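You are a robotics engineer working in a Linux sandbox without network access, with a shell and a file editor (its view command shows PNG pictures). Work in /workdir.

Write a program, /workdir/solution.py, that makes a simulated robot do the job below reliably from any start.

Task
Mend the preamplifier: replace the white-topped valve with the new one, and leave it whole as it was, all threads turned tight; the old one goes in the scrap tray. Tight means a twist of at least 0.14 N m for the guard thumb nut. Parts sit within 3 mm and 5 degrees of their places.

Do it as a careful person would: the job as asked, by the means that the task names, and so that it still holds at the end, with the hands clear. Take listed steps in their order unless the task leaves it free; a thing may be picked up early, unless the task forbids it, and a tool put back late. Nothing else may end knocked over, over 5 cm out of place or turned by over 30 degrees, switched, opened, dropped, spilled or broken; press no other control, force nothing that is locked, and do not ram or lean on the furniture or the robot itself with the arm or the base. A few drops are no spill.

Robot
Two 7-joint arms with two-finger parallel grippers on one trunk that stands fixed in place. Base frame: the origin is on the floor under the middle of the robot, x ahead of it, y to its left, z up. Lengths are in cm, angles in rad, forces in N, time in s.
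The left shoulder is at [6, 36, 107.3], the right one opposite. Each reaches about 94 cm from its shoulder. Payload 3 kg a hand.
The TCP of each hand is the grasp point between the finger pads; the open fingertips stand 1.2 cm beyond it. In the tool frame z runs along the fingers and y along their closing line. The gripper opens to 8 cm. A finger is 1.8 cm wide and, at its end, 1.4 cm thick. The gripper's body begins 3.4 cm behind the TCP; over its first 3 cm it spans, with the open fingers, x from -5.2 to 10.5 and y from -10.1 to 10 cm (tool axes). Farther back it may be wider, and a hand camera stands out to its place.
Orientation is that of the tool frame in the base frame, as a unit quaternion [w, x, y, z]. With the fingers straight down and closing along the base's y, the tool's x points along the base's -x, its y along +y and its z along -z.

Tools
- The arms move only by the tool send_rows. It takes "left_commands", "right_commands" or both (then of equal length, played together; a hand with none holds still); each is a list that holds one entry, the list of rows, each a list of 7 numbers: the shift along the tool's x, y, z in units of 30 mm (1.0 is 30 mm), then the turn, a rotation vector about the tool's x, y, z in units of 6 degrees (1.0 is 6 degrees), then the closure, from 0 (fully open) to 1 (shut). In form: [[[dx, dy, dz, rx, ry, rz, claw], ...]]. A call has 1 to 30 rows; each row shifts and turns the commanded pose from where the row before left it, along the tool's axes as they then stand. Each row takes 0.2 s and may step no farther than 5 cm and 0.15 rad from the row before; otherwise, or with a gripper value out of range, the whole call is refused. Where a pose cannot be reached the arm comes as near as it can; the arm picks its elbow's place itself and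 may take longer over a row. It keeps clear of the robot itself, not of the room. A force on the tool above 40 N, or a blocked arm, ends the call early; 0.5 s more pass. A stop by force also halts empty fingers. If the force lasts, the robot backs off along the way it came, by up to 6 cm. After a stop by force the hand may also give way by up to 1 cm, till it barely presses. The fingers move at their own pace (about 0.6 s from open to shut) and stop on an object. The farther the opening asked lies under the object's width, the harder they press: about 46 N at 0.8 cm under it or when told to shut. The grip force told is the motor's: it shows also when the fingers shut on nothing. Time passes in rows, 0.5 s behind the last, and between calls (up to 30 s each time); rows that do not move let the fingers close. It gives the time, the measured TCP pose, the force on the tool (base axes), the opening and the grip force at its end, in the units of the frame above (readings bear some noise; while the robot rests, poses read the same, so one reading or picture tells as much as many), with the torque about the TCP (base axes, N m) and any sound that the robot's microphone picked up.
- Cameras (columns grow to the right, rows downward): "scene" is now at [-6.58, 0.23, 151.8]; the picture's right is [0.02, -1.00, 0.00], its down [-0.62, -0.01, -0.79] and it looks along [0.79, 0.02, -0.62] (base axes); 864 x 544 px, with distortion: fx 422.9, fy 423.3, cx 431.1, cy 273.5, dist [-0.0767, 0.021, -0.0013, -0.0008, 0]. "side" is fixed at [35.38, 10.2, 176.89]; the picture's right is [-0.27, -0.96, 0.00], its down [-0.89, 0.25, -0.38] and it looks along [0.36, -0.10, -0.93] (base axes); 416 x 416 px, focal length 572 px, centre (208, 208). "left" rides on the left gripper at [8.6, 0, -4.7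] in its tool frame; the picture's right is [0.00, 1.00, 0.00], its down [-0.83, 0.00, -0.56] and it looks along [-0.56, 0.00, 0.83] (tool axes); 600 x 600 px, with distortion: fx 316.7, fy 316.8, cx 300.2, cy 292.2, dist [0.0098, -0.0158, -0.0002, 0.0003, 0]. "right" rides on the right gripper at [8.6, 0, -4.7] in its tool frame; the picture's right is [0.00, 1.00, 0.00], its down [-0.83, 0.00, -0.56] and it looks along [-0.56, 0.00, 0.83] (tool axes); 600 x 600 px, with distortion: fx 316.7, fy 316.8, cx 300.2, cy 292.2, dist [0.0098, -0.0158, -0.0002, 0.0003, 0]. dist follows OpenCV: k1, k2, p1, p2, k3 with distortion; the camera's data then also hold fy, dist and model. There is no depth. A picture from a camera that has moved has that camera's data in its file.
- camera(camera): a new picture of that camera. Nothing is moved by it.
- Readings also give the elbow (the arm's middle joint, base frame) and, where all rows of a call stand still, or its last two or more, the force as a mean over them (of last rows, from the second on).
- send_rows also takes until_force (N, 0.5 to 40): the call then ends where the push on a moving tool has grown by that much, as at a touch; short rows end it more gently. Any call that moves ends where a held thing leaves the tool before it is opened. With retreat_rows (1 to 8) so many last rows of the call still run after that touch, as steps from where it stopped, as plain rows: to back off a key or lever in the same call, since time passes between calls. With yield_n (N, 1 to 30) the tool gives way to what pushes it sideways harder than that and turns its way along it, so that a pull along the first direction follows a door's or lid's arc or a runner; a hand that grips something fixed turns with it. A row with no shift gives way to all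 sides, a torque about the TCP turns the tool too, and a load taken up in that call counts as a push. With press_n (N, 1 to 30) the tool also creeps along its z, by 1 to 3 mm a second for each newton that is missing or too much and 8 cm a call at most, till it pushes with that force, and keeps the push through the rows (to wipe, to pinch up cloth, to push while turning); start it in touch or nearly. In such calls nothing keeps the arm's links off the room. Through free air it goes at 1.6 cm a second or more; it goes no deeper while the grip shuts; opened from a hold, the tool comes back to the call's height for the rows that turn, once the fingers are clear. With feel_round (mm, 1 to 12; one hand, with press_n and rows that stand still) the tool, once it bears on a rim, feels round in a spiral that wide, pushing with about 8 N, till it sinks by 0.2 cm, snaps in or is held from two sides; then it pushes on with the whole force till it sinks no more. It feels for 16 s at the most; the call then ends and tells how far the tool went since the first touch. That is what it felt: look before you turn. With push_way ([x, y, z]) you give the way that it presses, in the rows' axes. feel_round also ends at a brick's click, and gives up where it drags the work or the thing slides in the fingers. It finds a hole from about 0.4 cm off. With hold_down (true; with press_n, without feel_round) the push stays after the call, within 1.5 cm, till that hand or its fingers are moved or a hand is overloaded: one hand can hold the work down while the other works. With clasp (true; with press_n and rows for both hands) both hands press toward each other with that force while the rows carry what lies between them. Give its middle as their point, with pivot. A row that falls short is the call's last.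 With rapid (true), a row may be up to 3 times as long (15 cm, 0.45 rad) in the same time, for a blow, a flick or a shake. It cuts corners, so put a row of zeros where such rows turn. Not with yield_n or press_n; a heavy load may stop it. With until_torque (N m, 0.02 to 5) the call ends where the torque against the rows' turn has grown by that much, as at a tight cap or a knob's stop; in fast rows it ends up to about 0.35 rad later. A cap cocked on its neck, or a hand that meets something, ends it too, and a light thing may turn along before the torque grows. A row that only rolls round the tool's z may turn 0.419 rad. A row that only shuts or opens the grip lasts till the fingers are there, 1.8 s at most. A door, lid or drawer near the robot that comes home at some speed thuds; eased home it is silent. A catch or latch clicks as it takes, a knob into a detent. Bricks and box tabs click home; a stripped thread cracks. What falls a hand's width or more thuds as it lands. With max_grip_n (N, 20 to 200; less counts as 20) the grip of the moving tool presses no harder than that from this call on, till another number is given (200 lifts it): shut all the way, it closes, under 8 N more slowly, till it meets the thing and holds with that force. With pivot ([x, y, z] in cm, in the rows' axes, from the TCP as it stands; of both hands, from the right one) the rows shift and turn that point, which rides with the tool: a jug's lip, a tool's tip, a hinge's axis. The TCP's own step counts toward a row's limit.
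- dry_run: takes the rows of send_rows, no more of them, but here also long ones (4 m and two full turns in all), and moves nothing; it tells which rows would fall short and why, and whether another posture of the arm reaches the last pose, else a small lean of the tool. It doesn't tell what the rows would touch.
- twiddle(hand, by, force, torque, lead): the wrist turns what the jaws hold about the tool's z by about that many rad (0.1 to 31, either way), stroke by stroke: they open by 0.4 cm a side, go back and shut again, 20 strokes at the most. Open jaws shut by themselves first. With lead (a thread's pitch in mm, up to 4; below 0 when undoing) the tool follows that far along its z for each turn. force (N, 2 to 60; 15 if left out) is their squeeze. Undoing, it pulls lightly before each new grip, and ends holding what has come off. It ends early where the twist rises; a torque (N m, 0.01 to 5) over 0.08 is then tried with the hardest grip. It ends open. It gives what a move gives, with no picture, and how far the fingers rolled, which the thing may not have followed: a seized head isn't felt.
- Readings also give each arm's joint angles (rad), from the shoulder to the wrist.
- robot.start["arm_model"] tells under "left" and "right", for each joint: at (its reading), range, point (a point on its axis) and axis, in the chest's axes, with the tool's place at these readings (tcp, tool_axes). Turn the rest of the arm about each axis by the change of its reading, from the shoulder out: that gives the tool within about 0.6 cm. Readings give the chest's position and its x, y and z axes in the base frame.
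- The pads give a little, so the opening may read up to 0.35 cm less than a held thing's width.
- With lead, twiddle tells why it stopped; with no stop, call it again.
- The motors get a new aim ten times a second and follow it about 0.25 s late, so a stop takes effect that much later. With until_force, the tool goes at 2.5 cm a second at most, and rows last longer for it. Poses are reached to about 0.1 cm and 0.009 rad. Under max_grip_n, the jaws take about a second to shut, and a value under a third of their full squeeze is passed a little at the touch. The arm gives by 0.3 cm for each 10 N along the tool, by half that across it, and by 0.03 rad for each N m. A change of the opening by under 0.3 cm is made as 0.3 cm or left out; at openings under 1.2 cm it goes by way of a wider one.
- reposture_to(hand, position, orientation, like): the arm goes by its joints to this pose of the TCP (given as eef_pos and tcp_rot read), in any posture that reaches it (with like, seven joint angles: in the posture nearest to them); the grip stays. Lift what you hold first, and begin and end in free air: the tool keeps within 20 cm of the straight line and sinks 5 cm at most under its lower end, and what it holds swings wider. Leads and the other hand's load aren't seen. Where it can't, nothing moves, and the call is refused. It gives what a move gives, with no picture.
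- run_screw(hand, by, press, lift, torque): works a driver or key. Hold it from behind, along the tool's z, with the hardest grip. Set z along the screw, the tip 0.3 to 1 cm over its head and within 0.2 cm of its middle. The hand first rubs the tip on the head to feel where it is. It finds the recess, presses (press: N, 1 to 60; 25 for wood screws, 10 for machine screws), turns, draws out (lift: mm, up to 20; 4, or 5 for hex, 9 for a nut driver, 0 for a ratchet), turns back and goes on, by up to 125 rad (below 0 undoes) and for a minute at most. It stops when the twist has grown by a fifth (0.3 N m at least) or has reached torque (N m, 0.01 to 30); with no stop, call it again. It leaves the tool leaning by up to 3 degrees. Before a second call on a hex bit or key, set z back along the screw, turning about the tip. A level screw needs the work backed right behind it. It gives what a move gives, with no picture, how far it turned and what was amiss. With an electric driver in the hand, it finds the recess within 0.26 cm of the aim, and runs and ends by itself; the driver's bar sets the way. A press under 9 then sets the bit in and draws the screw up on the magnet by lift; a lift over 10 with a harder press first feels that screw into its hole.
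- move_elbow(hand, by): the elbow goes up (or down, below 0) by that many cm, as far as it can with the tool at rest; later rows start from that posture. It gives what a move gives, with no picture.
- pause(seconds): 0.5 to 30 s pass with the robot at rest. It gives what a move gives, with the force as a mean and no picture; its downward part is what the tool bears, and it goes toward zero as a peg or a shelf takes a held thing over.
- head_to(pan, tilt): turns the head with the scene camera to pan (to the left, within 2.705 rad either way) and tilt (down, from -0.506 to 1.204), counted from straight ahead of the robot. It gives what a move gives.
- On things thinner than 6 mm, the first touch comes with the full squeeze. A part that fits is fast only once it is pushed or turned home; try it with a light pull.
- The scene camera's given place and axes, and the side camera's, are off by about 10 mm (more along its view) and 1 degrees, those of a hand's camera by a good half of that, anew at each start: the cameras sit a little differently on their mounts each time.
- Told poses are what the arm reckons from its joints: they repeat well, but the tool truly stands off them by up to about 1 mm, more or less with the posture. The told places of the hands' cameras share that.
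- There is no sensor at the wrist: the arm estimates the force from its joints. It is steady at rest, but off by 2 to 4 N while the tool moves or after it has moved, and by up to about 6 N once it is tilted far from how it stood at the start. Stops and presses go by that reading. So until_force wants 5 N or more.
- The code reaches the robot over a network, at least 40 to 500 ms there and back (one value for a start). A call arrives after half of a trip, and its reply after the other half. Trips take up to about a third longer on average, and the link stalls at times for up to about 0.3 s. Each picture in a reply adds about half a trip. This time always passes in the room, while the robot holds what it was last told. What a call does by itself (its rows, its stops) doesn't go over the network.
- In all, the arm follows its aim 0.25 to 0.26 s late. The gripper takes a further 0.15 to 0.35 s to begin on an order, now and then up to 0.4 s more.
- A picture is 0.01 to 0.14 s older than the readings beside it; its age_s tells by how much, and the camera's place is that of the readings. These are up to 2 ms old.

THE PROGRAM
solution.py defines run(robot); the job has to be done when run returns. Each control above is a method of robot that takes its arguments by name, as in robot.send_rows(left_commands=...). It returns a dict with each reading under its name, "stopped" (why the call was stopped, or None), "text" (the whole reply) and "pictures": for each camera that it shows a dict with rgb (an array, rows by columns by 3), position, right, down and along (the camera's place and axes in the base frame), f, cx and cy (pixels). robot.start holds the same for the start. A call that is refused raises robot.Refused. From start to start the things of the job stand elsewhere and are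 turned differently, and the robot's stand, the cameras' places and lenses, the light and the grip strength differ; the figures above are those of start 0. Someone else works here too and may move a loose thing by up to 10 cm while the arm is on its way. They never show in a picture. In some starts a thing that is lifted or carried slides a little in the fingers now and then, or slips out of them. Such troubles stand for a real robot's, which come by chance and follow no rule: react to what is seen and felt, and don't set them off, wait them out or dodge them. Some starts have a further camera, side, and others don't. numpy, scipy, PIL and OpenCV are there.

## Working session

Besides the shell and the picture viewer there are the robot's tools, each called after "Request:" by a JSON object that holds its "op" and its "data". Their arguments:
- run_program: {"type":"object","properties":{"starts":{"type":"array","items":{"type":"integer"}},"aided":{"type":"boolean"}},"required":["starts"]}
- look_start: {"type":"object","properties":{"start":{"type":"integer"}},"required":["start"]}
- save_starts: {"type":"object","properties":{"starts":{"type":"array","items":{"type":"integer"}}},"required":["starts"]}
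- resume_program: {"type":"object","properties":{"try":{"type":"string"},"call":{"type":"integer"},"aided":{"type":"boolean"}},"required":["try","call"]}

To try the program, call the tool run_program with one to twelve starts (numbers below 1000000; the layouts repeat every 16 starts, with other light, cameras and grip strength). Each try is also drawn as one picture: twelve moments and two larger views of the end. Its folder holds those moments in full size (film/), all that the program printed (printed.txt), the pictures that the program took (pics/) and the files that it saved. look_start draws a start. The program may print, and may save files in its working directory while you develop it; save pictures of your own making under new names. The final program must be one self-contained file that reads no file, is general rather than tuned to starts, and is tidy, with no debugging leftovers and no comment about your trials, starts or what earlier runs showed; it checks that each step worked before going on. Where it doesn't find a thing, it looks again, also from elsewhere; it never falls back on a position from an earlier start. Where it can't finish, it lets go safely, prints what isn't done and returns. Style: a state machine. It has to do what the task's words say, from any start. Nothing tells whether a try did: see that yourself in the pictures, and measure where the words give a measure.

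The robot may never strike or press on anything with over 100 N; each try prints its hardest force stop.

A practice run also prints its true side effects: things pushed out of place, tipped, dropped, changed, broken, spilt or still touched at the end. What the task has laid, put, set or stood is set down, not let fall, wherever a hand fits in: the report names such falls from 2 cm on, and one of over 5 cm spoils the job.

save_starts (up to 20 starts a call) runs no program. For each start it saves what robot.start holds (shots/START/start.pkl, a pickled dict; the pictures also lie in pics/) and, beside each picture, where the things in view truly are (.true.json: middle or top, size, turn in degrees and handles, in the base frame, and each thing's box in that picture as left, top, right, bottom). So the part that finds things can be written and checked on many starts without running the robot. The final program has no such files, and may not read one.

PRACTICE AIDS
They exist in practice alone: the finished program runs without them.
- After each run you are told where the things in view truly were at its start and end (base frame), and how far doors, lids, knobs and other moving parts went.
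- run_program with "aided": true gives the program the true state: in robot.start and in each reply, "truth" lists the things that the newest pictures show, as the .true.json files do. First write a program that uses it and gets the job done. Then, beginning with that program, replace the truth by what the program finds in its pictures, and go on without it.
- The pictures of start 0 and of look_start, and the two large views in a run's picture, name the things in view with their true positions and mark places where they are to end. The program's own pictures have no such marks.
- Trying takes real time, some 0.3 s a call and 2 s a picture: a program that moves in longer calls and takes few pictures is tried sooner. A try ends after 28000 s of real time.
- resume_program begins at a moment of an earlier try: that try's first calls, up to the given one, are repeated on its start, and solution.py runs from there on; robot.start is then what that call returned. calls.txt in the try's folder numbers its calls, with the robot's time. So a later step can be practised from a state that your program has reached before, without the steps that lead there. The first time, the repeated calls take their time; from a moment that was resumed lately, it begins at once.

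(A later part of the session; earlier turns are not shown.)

```bash
cd /workdir && cat src/50_skills.py
```

```text
# ---------------------------------------------------------------- looking, taking and putting


class Grip(NamedTuple):
    """A way to hold a part: the hand's pose in the part's frame, and the width between the fingers.

    The fingers come down `slack` wider than that, and off that pose by `askew` where room is scarce.
    A grip that turns a part over, or in which the part has `swung` round, tells as `rest` how it sets the part down.
    """
    pose: np.ndarray
    width: float
    cost: float = 0.0
    slack: float = 1.8
    askew: np.ndarray = np.eye(4)
    rest: np.ndarray = None
    swung: bool = False

    @property
    def opening(self):
        return self.width + self.slack

    @property
    def approach(self):
        return self.pose @ self.askew


class Pinch:
    """A family of grips on a part as it rests: the pads meet between two points, with the hand at one of the yaws.

    A row of numbers picks one: the yaw, the share of the way between the points, the hand's lean and roll, where the
    part sits across and along the pads, and by what angle and distance the fingers come down askew.
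    """

    def __init__(self, kind, width, a, b, yaws, roll=0, skew=7):
        self.kind, self.width, self.ends, self.yaws = kind, width, np.array([a, b], float), yaws
        self.low = np.array([0, 0, -45, -roll, -0.5, 0.1, -skew, -0.4])
        self.high = np.array([0, 1, 80, roll, 0.5, 0.85, skew, 0.4])
        self.samples = self.grips(np.array([(yaw, share, lean, 0, 0, 0.4, 0, 0) for yaw in yaws[::1 + len(yaws) // 12]
                                            for share, lean in ((0.5, 0), (0.15, 30), (0.85, 30))]))

    def grips(self, rows):
        yaw, share, lean, roll, across, short, skew, aside = rows.T
        upright = pose(self.ends[0] + np.outer(share, self.ends[1] - self.ends[0])) @ turn(EZ, yaw)
        hands = upright @ turn(EX, roll) @ turn(EY, lean) @ DOWN @ pose(np.outer(across, EX) - np.outer(short, EZ))
        lowest = lambda P: (hands[:, 2, :3] @ P.T).min(1) + hands[:, 2, 3]
        hands[:, 2, 3] += np.maximum(0, 0.15 - lowest(skin(finger_shapes(self.width), 9)))
        steep = lowest(HAND_SKIN) < 0.5
        rests = turn(EZ, yaw) @ turn(EY, np.clip(lean, -15, 45) - lean) @ turn(EZ, -yaw) @ self.kind.rest
        costs = np.abs(rows[:, 1:] - (0.5, 0, 0, 0, 0.3, 0, 0)) @ (0.2, 0.004, 0.01, 0.8, 0.6, 0.03, 0.6) + 0.5 * steep
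        return [Grip(T, self.width, cost, 0.8, askew, rest if tipped else None) for T, cost, askew, rest, tipped
                in zip(inv(self.kind.rest) @ hands, costs, turn(EZ, skew) @ pose(np.outer(aside, EY)), rests, steep)]


class Socket(NamedTuple):
    """How a part goes home: the depth that it sinks, and how it is turned (degrees) for each try."""
    depth: float
    turns: tuple = (0, 0, 0)


class Seat(NamedTuple):
    """A place on `base` that may catch a falling part, and the play that it has there (cm, degrees)."""
    base: Part
    local: np.ndarray
    play: tuple = (0.1, 0.1, 0.15, 0, 0, 0)

    @property
    def pose(self):
        return self.base.pose @ self.local


class Replan(Trouble):
    """Things have changed, and the step has to be thought out anew."""


def from_above(height, width, yaws=range(0, 360, 15), cost=0.0):
    return [Grip(shift(z=height) @ turn(EZ, yaw) @ DOWN, width, cost) for yaw in yaws]


def all_round(T, step=15):
    return [T @ turn(EZ, yaw) for yaw in range(0, 360, step)]


class Worker:
    """The two arms at the bench, with what they can do to any part."""

    def __init__(self, robot, parts):
        readings = dict(robot.start)
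        self.arms = [Arm(robot, name, readings) for name in ("left", "right")]
        self.room = Room(self.arms, parts)
        self.grips, self.way_out = {}, None

    def other(self, arm):
        return self.arms[1 - self.arms.index(arm)]

    def nearest_arm(self, p):
        return min(self.arms, key=lambda arm: np.linalg.norm(arm.shoulder - p))

    def riders(self, part):
        return [rider for rider in self.room.parts if rider.parent is part]

    def carried(self, part):
        """The bodies that ride on a part, in its own frame."""
        return [(rider.kind.shapes, rider.local) for rider in self.riders(part)]

    # ------------------------------------------------------------ moving about

    def travel(self, arm, goal, alone=True):
        """Takes the hand to a pose through free air; with `alone`, the other hand makes room first."""
        if alone and apart(self.other(arm).pose, self.other(arm).home)[0] > 3:
            self.go_home(self.other(arm))
        if self.room.clearance(arm, goal[None], arm.gap, self.room.burden(arm)).min() < -0.2:
            raise Trouble(f"the {arm.name} hand has no room where it is to go")
        poses = Trip(self.room, arm, goal).plan()
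        if poses is None and (goal is arm.home or self.room.load(arm)):
            arm.play(self.room.wriggle(arm), until_force=2 * TOUCH)
            poses = Trip(self.room, arm, goal).plan()
        if poses is None and goal is not arm.home:
            self.go_home(arm)
            poses = Trip(self.room, arm, goal).plan()
        if poses is None:
            raise Trouble(f"the {arm.name} arm has no free way")
        arm.follow(poses)
        far, angle = apart(arm.pose, goal)
        if far > 1.0 or angle > 3:
            raise Trouble(f"the {arm.name} arm fell short by {far:.1f} cm and {angle:.0f} degrees")

    def go_home(self, arm):
        self.travel(arm, arm.home, alone=False)
        if not self.room.load(arm) and np.abs(arm.reading("joint angles") - arm.home_joints).max() > 0.5:
            x, y, z, w = Rotation.from_matrix(arm.home[:3, :3]).as_quat()
            arm.call("reposture_to", hand=arm.name, position=arm.home[:3, 3].tolist(), orientation=[w, x, y, z],
                     like=arm.home_joints.tolist())

    def back_out(self):
        """Leaves a tight place by the way the hand came in."""
        if self.way_out:
            (arm, place), self.way_out = self.way_out, None
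            arm.move(pose(place, arm.pose[:3, :3]), cm=1.0)

    # ------------------------------------------------------------ looking

    def look(self, arm):
        """Takes a picture; it also shows how the hand's load sits in the fingers."""
        view = arm.picture()
        view.masks.append(self.other(arm).body)
        self.check_hold(arm, view)
        view.masks += [part.body for part in self.room.parts if part.parent in self.arms]
        view.sort_colours(self.room.wood, self.room.bodies())
        return view

    def gaze(self, arm, target, yaw, far=24.0, tilt=0.0, roll=0.0):
        """Looks at a point with the hand at about that yaw and tilt. Gives the view, or None if no pose will do."""
        outward, poses, costs = turn(EZ, heading(target - arm.shoulder)), [], []
        for more, farther, aside in itertools.product((0, 12, 24, 36), (0, 4, 9), (0, -20, 20)):
            lean = outward @ turn(EY, -tilt - more) @ turn(EX, roll) @ inv(outward)
            back = pose(-carry(MOUNT, (0, 0, far + farther)))
            poses.append(pose(target) @ lean @ turn(EZ, yaw + aside) @ DOWN @ back)
            costs.append(more / 40 + farther / 15 + abs(aside) / 40)
        rating = self.room.ease(arm, poses, arm.gap, 0, [self.other(arm)]) - costs
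        clear = self.room.clearance(arm, np.array(poses), arm.gap, self.room.burden(arm), [self.other(arm)])
        rating[clear.min(0) < 1.5] = -np.inf
        if rating.max() == -np.inf:
            return None
        self.travel(arm, poses[rating.argmax()])
        return self.look(arm)

    def vantage(self, arm, part):
        """A pose a short straight move away from which the camera sees a part well past the fingers and their load."""
        T, load = arm.pose, self.room.burden(arm)
        moves = carry(turn(EZ, heading((T @ MOUNT)[:3, 2])), lattice((0, -2, -4, -7, -10, 3), (0, -5, 5), (0, 3, -1)))
        poses = pose(moves) @ T
        P = (carry(part.pose, part.kind.skin[::3]) - poses[:, None, :3, 3]) @ T[:3, :3]
        Q = carry(inv(MOUNT), P)
        covered = hidden([(PALM + finger_shapes(arm.gap), np.eye(4)), load], MOUNT[:3, 3], P)
        share = ((np.abs(Q[..., :2]) < 0.85 * Q[..., 2:]).all(-1) & ~covered).mean(1)
        free = np.min([self.room.clearance(arm, pose(u * moves) @ T, arm.gap, load) for u in (0.3, 0.65, 1)], (0, 1))
        _, room, forearms = arm.chain.step(np.tile(arm.reading("joint angles"), (len(poses), 1)), poses)
        margins = np.array([free - 1.5, room - 0.1, self.room.forearm_room(arm, forearms),
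                            arm.elbow_room - arm.side * forearms[:, 0, 1]])
        hazard = Hazard(self.room, arm).along(moves)
        rating = np.minimum(share, 0.6) - 0.006 * np.linalg.norm(moves, axis=1) - 0.04 * hazard
        return poses[np.where((margins >= np.minimum(margins[:, :1], 0)).all(0), rating, -np.inf).argmax()]

    def measure(self, views, part, spread=0.4, riders=(), rise=0.0):
        """Fits a standing part to the views. Gives its pose and how much of its outline the views bear out.

        `rise` allows for the camera's height being off, which would throw a close view out sideways.
        """
        group = [part, *riders]
        move, support = fit(views, [member.body for member in group], pose(part.middle),
                            (spread, spread, rise, 0, 0, 0 if part.kind.round else 8 * spread), self.room.bodies(group))
        return raised(move @ part.pose, -move[2, 3]), support

    def confirm(self, views, part, wanted=False):
        """Whether a part is still where it was; None if the views can't tell."""
        riders = self.riders(part)
        others = self.room.bodies([part, *riders])
        alike = resemblance(views, part.kind, part.pose, others, [rider.body for rider in riders])
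        if alike is None and not wanted:
            return None
        T, support = self.measure(views, part, riders=riders)
        close = np.linalg.norm(views[0].eye[:3, 3] - part.middle) < 17
        if support * max(0.8 if alike is None else alike, 0.6 if close else 0.25) ** 0.5 > 0.3:
            part.pose = T
            return True
        return None if not wanted and alike > 0.35 else False

    def seek(self, views, part, radius=None, least=0.47):
        """Searches the views for a part, within `radius` of where it was or wherever the bench is free.

        One that has fallen may lie on another part, have toppled or be propped up on something.
        """
        places = self.room.places(0.5)
        if part.dropped:
            places = np.vstack([places, self.room.ledges([part])])
        if radius:
            places = places[np.linalg.norm((places - part.middle)[:, :2], axis=1) < radius]
        else:
            places = places[self.room.vacant(places)]
        others, carried = self.room.bodies([part, *self.riders(part)]), self.carried(part)

        def find(kind):
            return kind, *search(views, kind, places, others, carried, 12 if part.dropped and not kind.propped else 7)

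        finds = list(map(find, part.kinds if part.dropped else [part.kind]))
        if part.dropped and radius and max(rating for *_, rating in finds) < 0.62:
            finds += map(find, PROPPED.get(part.kinds[0], ()))
        kind, T, rating = max(finds, key=lambda found: found[2])
        part.lost = rating < least
        if not part.lost:
            part.kind, part.pose = kind, T @ kind.nearest_likeness(T, part.local)
        return not part.lost

    def review(self, arm, wanted=None, view=None):
        """Brings all that a picture shows close by up to date."""
        view, moved = view or self.look(arm), []
        for part in self.room.parts:
            near = part.parent is None and part.known and np.linalg.norm(part.middle - view.eye[:3, 3]) < 35
            if near or part is wanted:
                before = part.middle
                if self.confirm([view], part, part is wanted) is False:
                    part.lost = part.dropped or not self.seek([view], part, 14)
                if part.lost or np.linalg.norm(part.middle - before) > 1.0:
                    moved.append(part.name)
        if moved:
            raise Replan(f"not where it was: the {', the '.join(moved)}")
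        return view

    def take_stock(self, centre, views=()):
        """Looks the bench over till every loose part is accounted for, or all the ways to look are used up."""
        loose, views = [part for part in self.room.parts if part.parent is None], list(views)
        for yaw, least in ((0, 0.47), (50, 0.44), (-50, 0.38)):
            for dy in (22, -22) if yaw or not views else ():
                lost = [part.middle for part in loose if part.lost and part.placed]
                target = lost[0] * (1, 1, 0) + (0, dy / 4, self.room.height) if yaw and lost else centre + (0, dy, 0)
                arm = self.nearest_arm(target + (0, dy / 2, 0))
                views.append(self.gaze(arm, target, yaw * arm.side, 32, 10))
            views = [view for view in views if view]
            for part in loose:
                if views and not part.lost and self.confirm(views, part) is False:
                    part.lost = True
            for part in loose:
                if views and part.lost and part.placed:
                    part.dropped |= bool(yaw) and part.kinds[0] in (*TUMBLED, *PROPPED)
                    self.seek(views, part, 18, least)
                if views and part.lost and (yaw or not part.placed):
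                    self.seek(views, part, None, least)
            for part in filter(self.is_covered, loose):
                part.lost = False
            if not any(part.lost for part in loose):
                break

    def is_covered(self, part):
        """Whether something that fell lies on top of where a part was, and so may hide it."""
        fallen = [other for other in self.room.parts if other.dropped and other.known]
        offsets = [other.middle - part.middle for other in fallen if part.placed and not part.dropped]
        return any(z > 0.3 and np.hypot(x, y) < 4.5 for x, y, z in offsets)

    def look_closely(self, target):
        arm = self.nearest_arm(target)
        return list(filter(None, [self.gaze(arm, target, yaw * arm.side, 21) for yaw in (0, -70)]))

    def rate_seat(self, views, part, seat):
        """How well the views bear out that a part sits in a seat, and its pose there."""
        T = seat.pose @ part.kind.nearest_likeness(seat.pose, part.pose)
        middle, play = T @ pose(part.kind.skin.mean(0)), np.array(seat.play)
        move, support = fit(views, [(part.kind.shapes, T)], middle, play, self.room.bodies())
        strayed = (np.abs((inv(middle) @ move @ middle)[:3, 3]) > 2 * play[:3] + 0.1).any()
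        return 0.0 if strayed else support - 0.04 * np.count_nonzero(play[3:]), move @ T

    def look_below(self, part, seats):
        """Looks where a part fell, and first at the seats nearby that may have caught it. Gives the views."""
< truncated lines 293-384 >
...ways):
        """How easily a part could be taken in the best of the ways (an arm and its grips) at each of the poses."""
        ratings = [self.rate(arm, part, poses, [grip], 4)[0] - grip.cost for arm, grips in ways for grip in grips]
        return np.max(ratings, 0)

    def choose(self, part, grips, goals=(), arms=None, lifts=(4, 4), joint_room=0.45):
        """The best arm and grip to take a part with, such that it can be put at one of the goals; or None."""
        self.need(part)
        best = -np.inf, None
        for arm in arms or self.arms:
            taking = self.rate(arm, part, [part.pose], grips, lifts[0], joint_room)[:, 0]
            usable = [grip for grip, rating in zip(grips, taking) if rating > -np.inf]
            taking = taking[taking > -np.inf]
            putting = self.rate(arm, part, goals, usable, lifts[1]).max(1) if len(goals) else taking
            for grip, a, b in zip(usable, taking, putting):
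                effort = grip.cost + 0.002 * sum(apart(arm.pose, part.pose @ grip.pose)) + 0.1 * self.arms.index(arm)
                best = max(best, (min(a, b) + 0.3 * max(a, b) - effort, (arm, grip)), key=lambda option: option[0])
        return best[1]

    def roomiest(self, arm, part, pinches):
        """Searches the families for the grips that keep farthest from what lies round a part."""
        dice, grips = self.room.dice, []
        for pinch in pinches:
            tried = dice.uniform(pinch.low, pinch.high, (2400, 8))
            tried[:, 0] = dice.choice(pinch.yaws, len(tried))
            for scatter in np.geomspace(0.2, 0.015, 10):
                found = pinch.grips(tried)
                merit, hand = self.rate_pinches(arm, part, found)
                best = np.argsort(-merit)[:30]
                if scatter < 0.1 and merit[best[-1]] > 0.35:
                    break
                varied = np.repeat(tried[best], 12, 0)
                scattered = dice.normal(varied, scatter * (pinch.high - pinch.low))
                varied[:, 1:] = np.clip(scattered, pinch.low, pinch.high)[:, 1:]
                tried = np.vstack([tried[best], varied])
            grips += [found[k] for k in best if hand[k] > 0.4]
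        return grips + [grip._replace(cost=grip.cost - 0.5, slack=1.8, askew=np.eye(4)) for grip in grips]

    def rate_pinches(self, arm, part, grips):
        """For grips of one width: a rating that goes by their tightest spot, and the room of the hand's body."""
        hands = part.pose @ np.array([grip.approach for grip in grips])
        free = lambda poses: self.room.clearance(arm, poses, grips[0].opening, spare=[part, *self.arms])
        hand, fingers = np.minimum(free(hands), free(raised(hands, 3)))
        hand = np.minimum(hand, gaps([(HAND, np.eye(4))], hands, carry(part.pose, part.kind.skin))[0] + 0.2)
        tightest = np.minimum(hand - 0.4, fingers)
        comfort = 0.05 * np.minimum(hand, 2.5) - [0.15 * grip.cost for grip in grips]
        merit = np.minimum(tightest, 0.4) + comfort * np.clip(tightest / 0.2, 0.2, 1)
        best = np.argsort(-merit)[:600]
        room, forearms = arm.reach(hands[best], 3)
        merit[best] += 5 * ((room > 0.15) & (self.room.forearm_room(arm, forearms) > 0.5))
        return merit - 5, hand

    def reach_for(self, arm, part, grip, lift=4):
        """Brings the open fingers round a part. Near the bench, they feel for it and keep just off it."""
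        arm.jaws(grip.opening)
        self.travel(arm, raised(part.pose @ grip.approach, lift))
        view = self.review(arm, part.base)
        if part.parent:
            T, support = self.measure([view], part, 0.15)
            if support > 0.25:
                part.pose = T
        arm.settle(raised(part.pose @ grip.approach, lift))
        self.way_out = arm, arm.pose[:3, 3]
        tips = carry(part.pose @ grip.approach, skin(finger_shapes(grip.opening), 9))[:, 2].min()
        short = max(0, self.room.height + 0.5 - tips)
        arm.creep(raised(part.pose @ grip.approach, short))
        views = [self.look(arm)] + ([view] if grip.slack > 1 else [])
        T, support = self.measure(views, part, 0.12 if grip.slack > 1 else 0.3, rise=0.1)
        if support < 0.2:
            self.drop(part)
            raise Trouble(f"the {part.name} is not between the fingers")
        part.pose = T
        hand = part.pose @ grip.pose if grip.slack > 1 else raised(arm.pose, -short)
        if short:
            arm.feel(raised(hand, -0.2), 0.1)
            hand = raised(hand, max(0, arm.pose[2, 3] + 0.2 - hand[2, 3]))
            arm.move(hand)
        arm.settle(hand)

    def close_on(self, arm, part, grip):
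        """Shuts the fingers, which square the part up between them."""
        arm.jaws(0)
        if abs(arm.gap - grip.width) > 0.45:
            gap = arm.gap
            arm.jaws(grip.opening)
            raise Trouble(f"the fingers shut to {gap:.1f} cm, which is not the {part.name}")
        off = inv(arm.pose) @ part.pose @ grip.pose
        part.attach(arm, arm.pose @ twist(np.r_[off[:3, 3] * (1, 0, 1), rotvec(off) * EY]) @ inv(grip.pose))
        self.grips[part], part.kind, part.pull = grip, part.kind.level, arm.down

    def lift(self, arm, height):
        """Draws the load straight up, gently at first."""
        start, self.way_out = arm.pose, (arm, arm.pose[:3, 3] + height * EZ)
        arm.move(raised(start, min(height, 2.4)), cm=0.3)
        self.way_out = None
        if height > 2.4:
            arm.move(raised(start, height), cm=1.0)
        self.look(arm)

    def take(self, part, grips, goals=(), arms=None, lifts=(4, 4)):
        """Gets a part into a hand, unless it is there. Gives the arm, or None if no grip will do."""
        if part.parent in self.arms:
            return part.parent
        choice = self.choose(part, grips, goals, arms, lifts)
        if choice is None:
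            return None
        arm, grip = choice
        self.reach_for(arm, part, grip, min(lifts[0], 5))
        self.close_on(arm, part, grip)
        self.lift(arm, lifts[0])
        return arm

    # ------------------------------------------------------------ putting

    def best_goal(self, part, goals, lift, costs=0.0, joint_room=0.45):
        arm, hands = part.parent, np.array(goals) @ inv(part.local)
        turning = np.array([apart(arm.pose, hand)[1] for hand in hands])
        rating = self.room.ease(arm, hands, self.grips[part].opening, lift, [self.other(arm)], joint_room)
        rating -= costs + 0.002 * turning
        return goals[rating.argmax()] if rating.max() > -np.inf else None

    def let_go(self, part, parent, T, lift):
        arm = part.parent
        arm.jaws(self.grips[part].opening)
        part.attach(parent, T)
        self.way_out = arm, arm.pose[:3, 3] + lift * EZ
        self.back_out()

    def free_place(self, part, rest, keep_from, merit):
        """The best pose at which to set a held part down on the bench, or None."""
        arm, places = part.parent, self.room.places(2.0, 2.5)
        places = places[np.linalg.norm(places - arm.shoulder, axis=1) < 88]
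        goals = np.concatenate([pose(places) @ turn(EZ, yaw) @ rest for yaw in range(0, 360, 30)])
        free = gaps([(part.kind.shapes, np.eye(4))], goals, self.room.obstacles(arm, self.arms))[0]
        corners = goals[:, None, :3, :3] @ skin(part.kind.shapes, 20)[..., None]
        inset = self.room.inset(corners[..., 0] + goals[:, None, :3, 3]).min(1)
        hazard = np.tile(Hazard(self.room, arm).along(places + 6 * EZ - part.middle), 12)
        costs = 0.2 * hazard - np.minimum(free, 4) / 2 - np.minimum(inset, 4.5) / 3
        for point, needed in keep_from:
            costs += np.maximum(0, needed - np.linalg.norm((goals[:, :3, 3] - point)[:, :2], axis=1)) / 3
        order = [k for k in np.argsort(costs) if free[k] > 1.0 and inset[k] > 0.8]
        for first in range(0, len(order), 400):
            some = order[first:first + 400]
            gains = merit(goals[some]) if merit else 0
            goal = self.best_goal(part, raised(goals[some], 0.15), 4, costs[some] - gains)
            if goal is not None:
                return raised(goal, -0.15)
        return None

    def park(self, part, keep_from=(), merit=None):
        """Sets a held part down on a free place of the bench.

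        `keep_from` lists points with the room that they need, and `merit` rates poses for what is to come.
        """
        arm, grip = part.parent, self.grips[part]
        goal = None if grip.rest is None else self.free_place(part, resting(grip.rest, part.kind.skin), keep_from, None)
        turned = goal is not None
        if not turned:
            goal = self.free_place(part, part.kind.rest, keep_from, merit)
        if goal is None:
            raise Trouble(f"there is no room to set the {part.name} down")
        self.travel(arm, raised(goal @ inv(part.local), 4))
        view = self.review(arm)
        under = np.vstack([part.kind.border(goal), carry(goal, part.kind.skin) * (1, 1, 0) + self.room.height * EZ])
        under = under[view.shows(under, self.room.bodies())]
        bare = view.tint("wood", under, lambda image: cv2.dilate(image, np.ones((13, 13))))
        if len(under) > 10 and bare.mean() < 0.8:
            raise Trouble(f"the place for the {part.name} is not free")
        self.way_out = arm, arm.pose[:3, 3]
        if grip.swung:  # its low end lands first, and the bench swings it back
            arm.feel(goal @ inv(part.local), 0.3)
            arm.press(8, 25)
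        else:
            self.set_down(part, goal)
        self.let_go(part, None, pose((part.pose[:3, 3] - goal[:3, 3]) * (1, 1, 0)) @ goal, 4)
        if turned or grip.swung:
            self.drop(part)

    def set_down(self, part, goal):
        arm = part.parent
        arm.creep(raised(goal @ inv(part.local), 0.7))
        for _ in range(3):
            touched = arm.feel(raised(goal @ inv(part.local), -0.6), 0.15)
            self.check_hold(arm)
            if not touched or part.pose[2, 3] - goal[2, 3] < 0.3:
                return
            self.look(arm)
        raise Trouble(f"the {part.name} does not come down to its place")

    def line_up(self, part, base, local, height):
        """Looks at `base` afresh and holds a part at a height over its place there."""
        arm = part.parent
        hand = lambda: base.pose @ local @ inv(part.local)
        self.travel(arm, raised(hand(), height + 1.6))
        arm.settle(self.vantage(arm, base), 0.5)
        T, support = self.measure([self.review(arm, base)], base, 0.1)
        if support > 0.3:
            base.pose = T
        arm.settle(raised(hand(), height + 1.6), 0.5)
        self.way_out = arm, arm.pose[:3, 3]
        arm.settle(raised(hand(), height), 0.06)

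    def sink(self, part, goal, within):
        """Lowers a held part; where it lands on a rim, it feels round for the way in. Tells whether it went down."""
        arm = part.parent
        height = lambda: part.pose[2, 3] - goal[2, 3]
        for _ in range(4):
            before = height()
            arm.feel(raised(arm.pose, -height() - 0.5))
            for step in (lambda: arm.press(8, 5), lambda: self.look(arm), lambda: arm.press(9, 2, feel_round=4)):
                self.check_hold(arm)
                if height() < within:
                    return True
                step()
            self.check_hold(arm)
            if height() < within or height() > before - 0.25:
                break
        return height() < within

    def feel_in(self, part, base, local, socket):
        """Lowers a held part into its place on `base`, and gives its pose there."""
        self.need(base)
        for yaw in socket.turns:
            self.line_up(part, base, local @ turn(EZ, yaw), socket.depth + 0.4)
            if self.sink(part, base.pose @ local, min(socket.depth / 2, 0.5)):
                return base.pose @ local
            self.back_out()
        raise Trouble(f"the {part.name} does not go into its place")

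    def snap_home(self, part, forces):
        """Pushes a held part straight down till its push fit takes."""
        arm = part.parent
        for force in forces:
            arm.press(force, 8)
            if "snap" in arm.readings["text"]:
                return
        raise Trouble(f"the {part.name} does not snap home")

    def plan_drag(self, arm, part, grips, bearings):
        """How to bear on a part and where to draw it, so that one of the grips gains room: (rating, bearing, move)."""
        spare, shares = [part, *self.arms], np.linspace(0, 1, 5)
        rating = self.rate(arm, part, [part.pose], bearings, 2)[:, 0] - [bearing.cost for bearing in bearings]
        bearings = [bearings[k] for k in np.argsort(-rating)[:40] if rating[k] > -np.inf]
        if not bearings:
            return -np.inf, None, None
        moves = np.vstack([circle((0, 0, 0), far, far / 3.5)[0] for far in (2, 3.5, 5)])
        things = self.room.obstacles(arm, spare)
        free = [gaps([(part.kind.shapes, np.eye(4))], pose(u * moves) @ part.pose, things)[0] for u in shares]
        inset = self.room.inset(carry(part.pose, part.kind.skin) + np.vstack([moves, 0 * EX])[:, None]).min(1)
        drawn = pose(moves) @ part.pose
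        room = [self.room.clearance(arm, drawn @ grip.pose, grip.opening, spare=spare) for grip in grips]
        room = np.minimum(np.array(room), 1.2).sum(1)
        gain = (room.max(0) + room.mean(0)) / 3 + np.minimum(inset[:-1], 3) / 8 - 0.03 * np.linalg.norm(moves, axis=1)
        gain[(np.min(free, 0) < np.minimum(free[0], 0.4) - 0.15) | (inset[:-1] < min(1, inset[-1]))] = -np.inf
        ease = np.min([self.rate(arm, part, pose(u * moves) @ part.pose, bearings, 2) for u in shares[::2]], 0)
        rating = ease / 2 + 2 * gain - [[bearing.cost] for bearing in bearings]
        row, column = np.unravel_index(rating.argmax(), rating.shape)
        return rating.max(), bearings[row], moves[column]

    def drag(self, part, grips, bearings):
        """Bears on a hemmed-in part with the fingertips and draws it to where one of the grips has room."""
        rating, bearing, move, arm = max(((*self.plan_drag(arm, part, grips, bearings), arm) for arm in self.arms),
                                         key=lambda plan: plan[0])
        if rating == -np.inf:
            raise Trouble(f"the {part.name} can't be reached")
        hand = lambda height: raised(part.pose @ bearing.pose, height)
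        arm.jaws(bearing.opening)
        self.travel(arm, hand(2))
        self.review(arm, part)
        arm.settle(hand(2))
        self.way_out = arm, arm.pose[:3, 3]
        arm.creep(hand(0.5))
        arm.feel(hand(-0.9), 0.1)
        arm.press(7, 3)
        height = arm.pose[2, 3]
        for _ in range(5):
            if arm.pose[2, 3] > height - 0.4:
                arm.press(7, 5, move / 5)
        part.pose, part.lost = pose(move) @ part.pose, True
        self.way_out = arm, np.r_[arm.pose[:2, 3], height + 2]
        self.back_out()
        arm.jaws(5)
```

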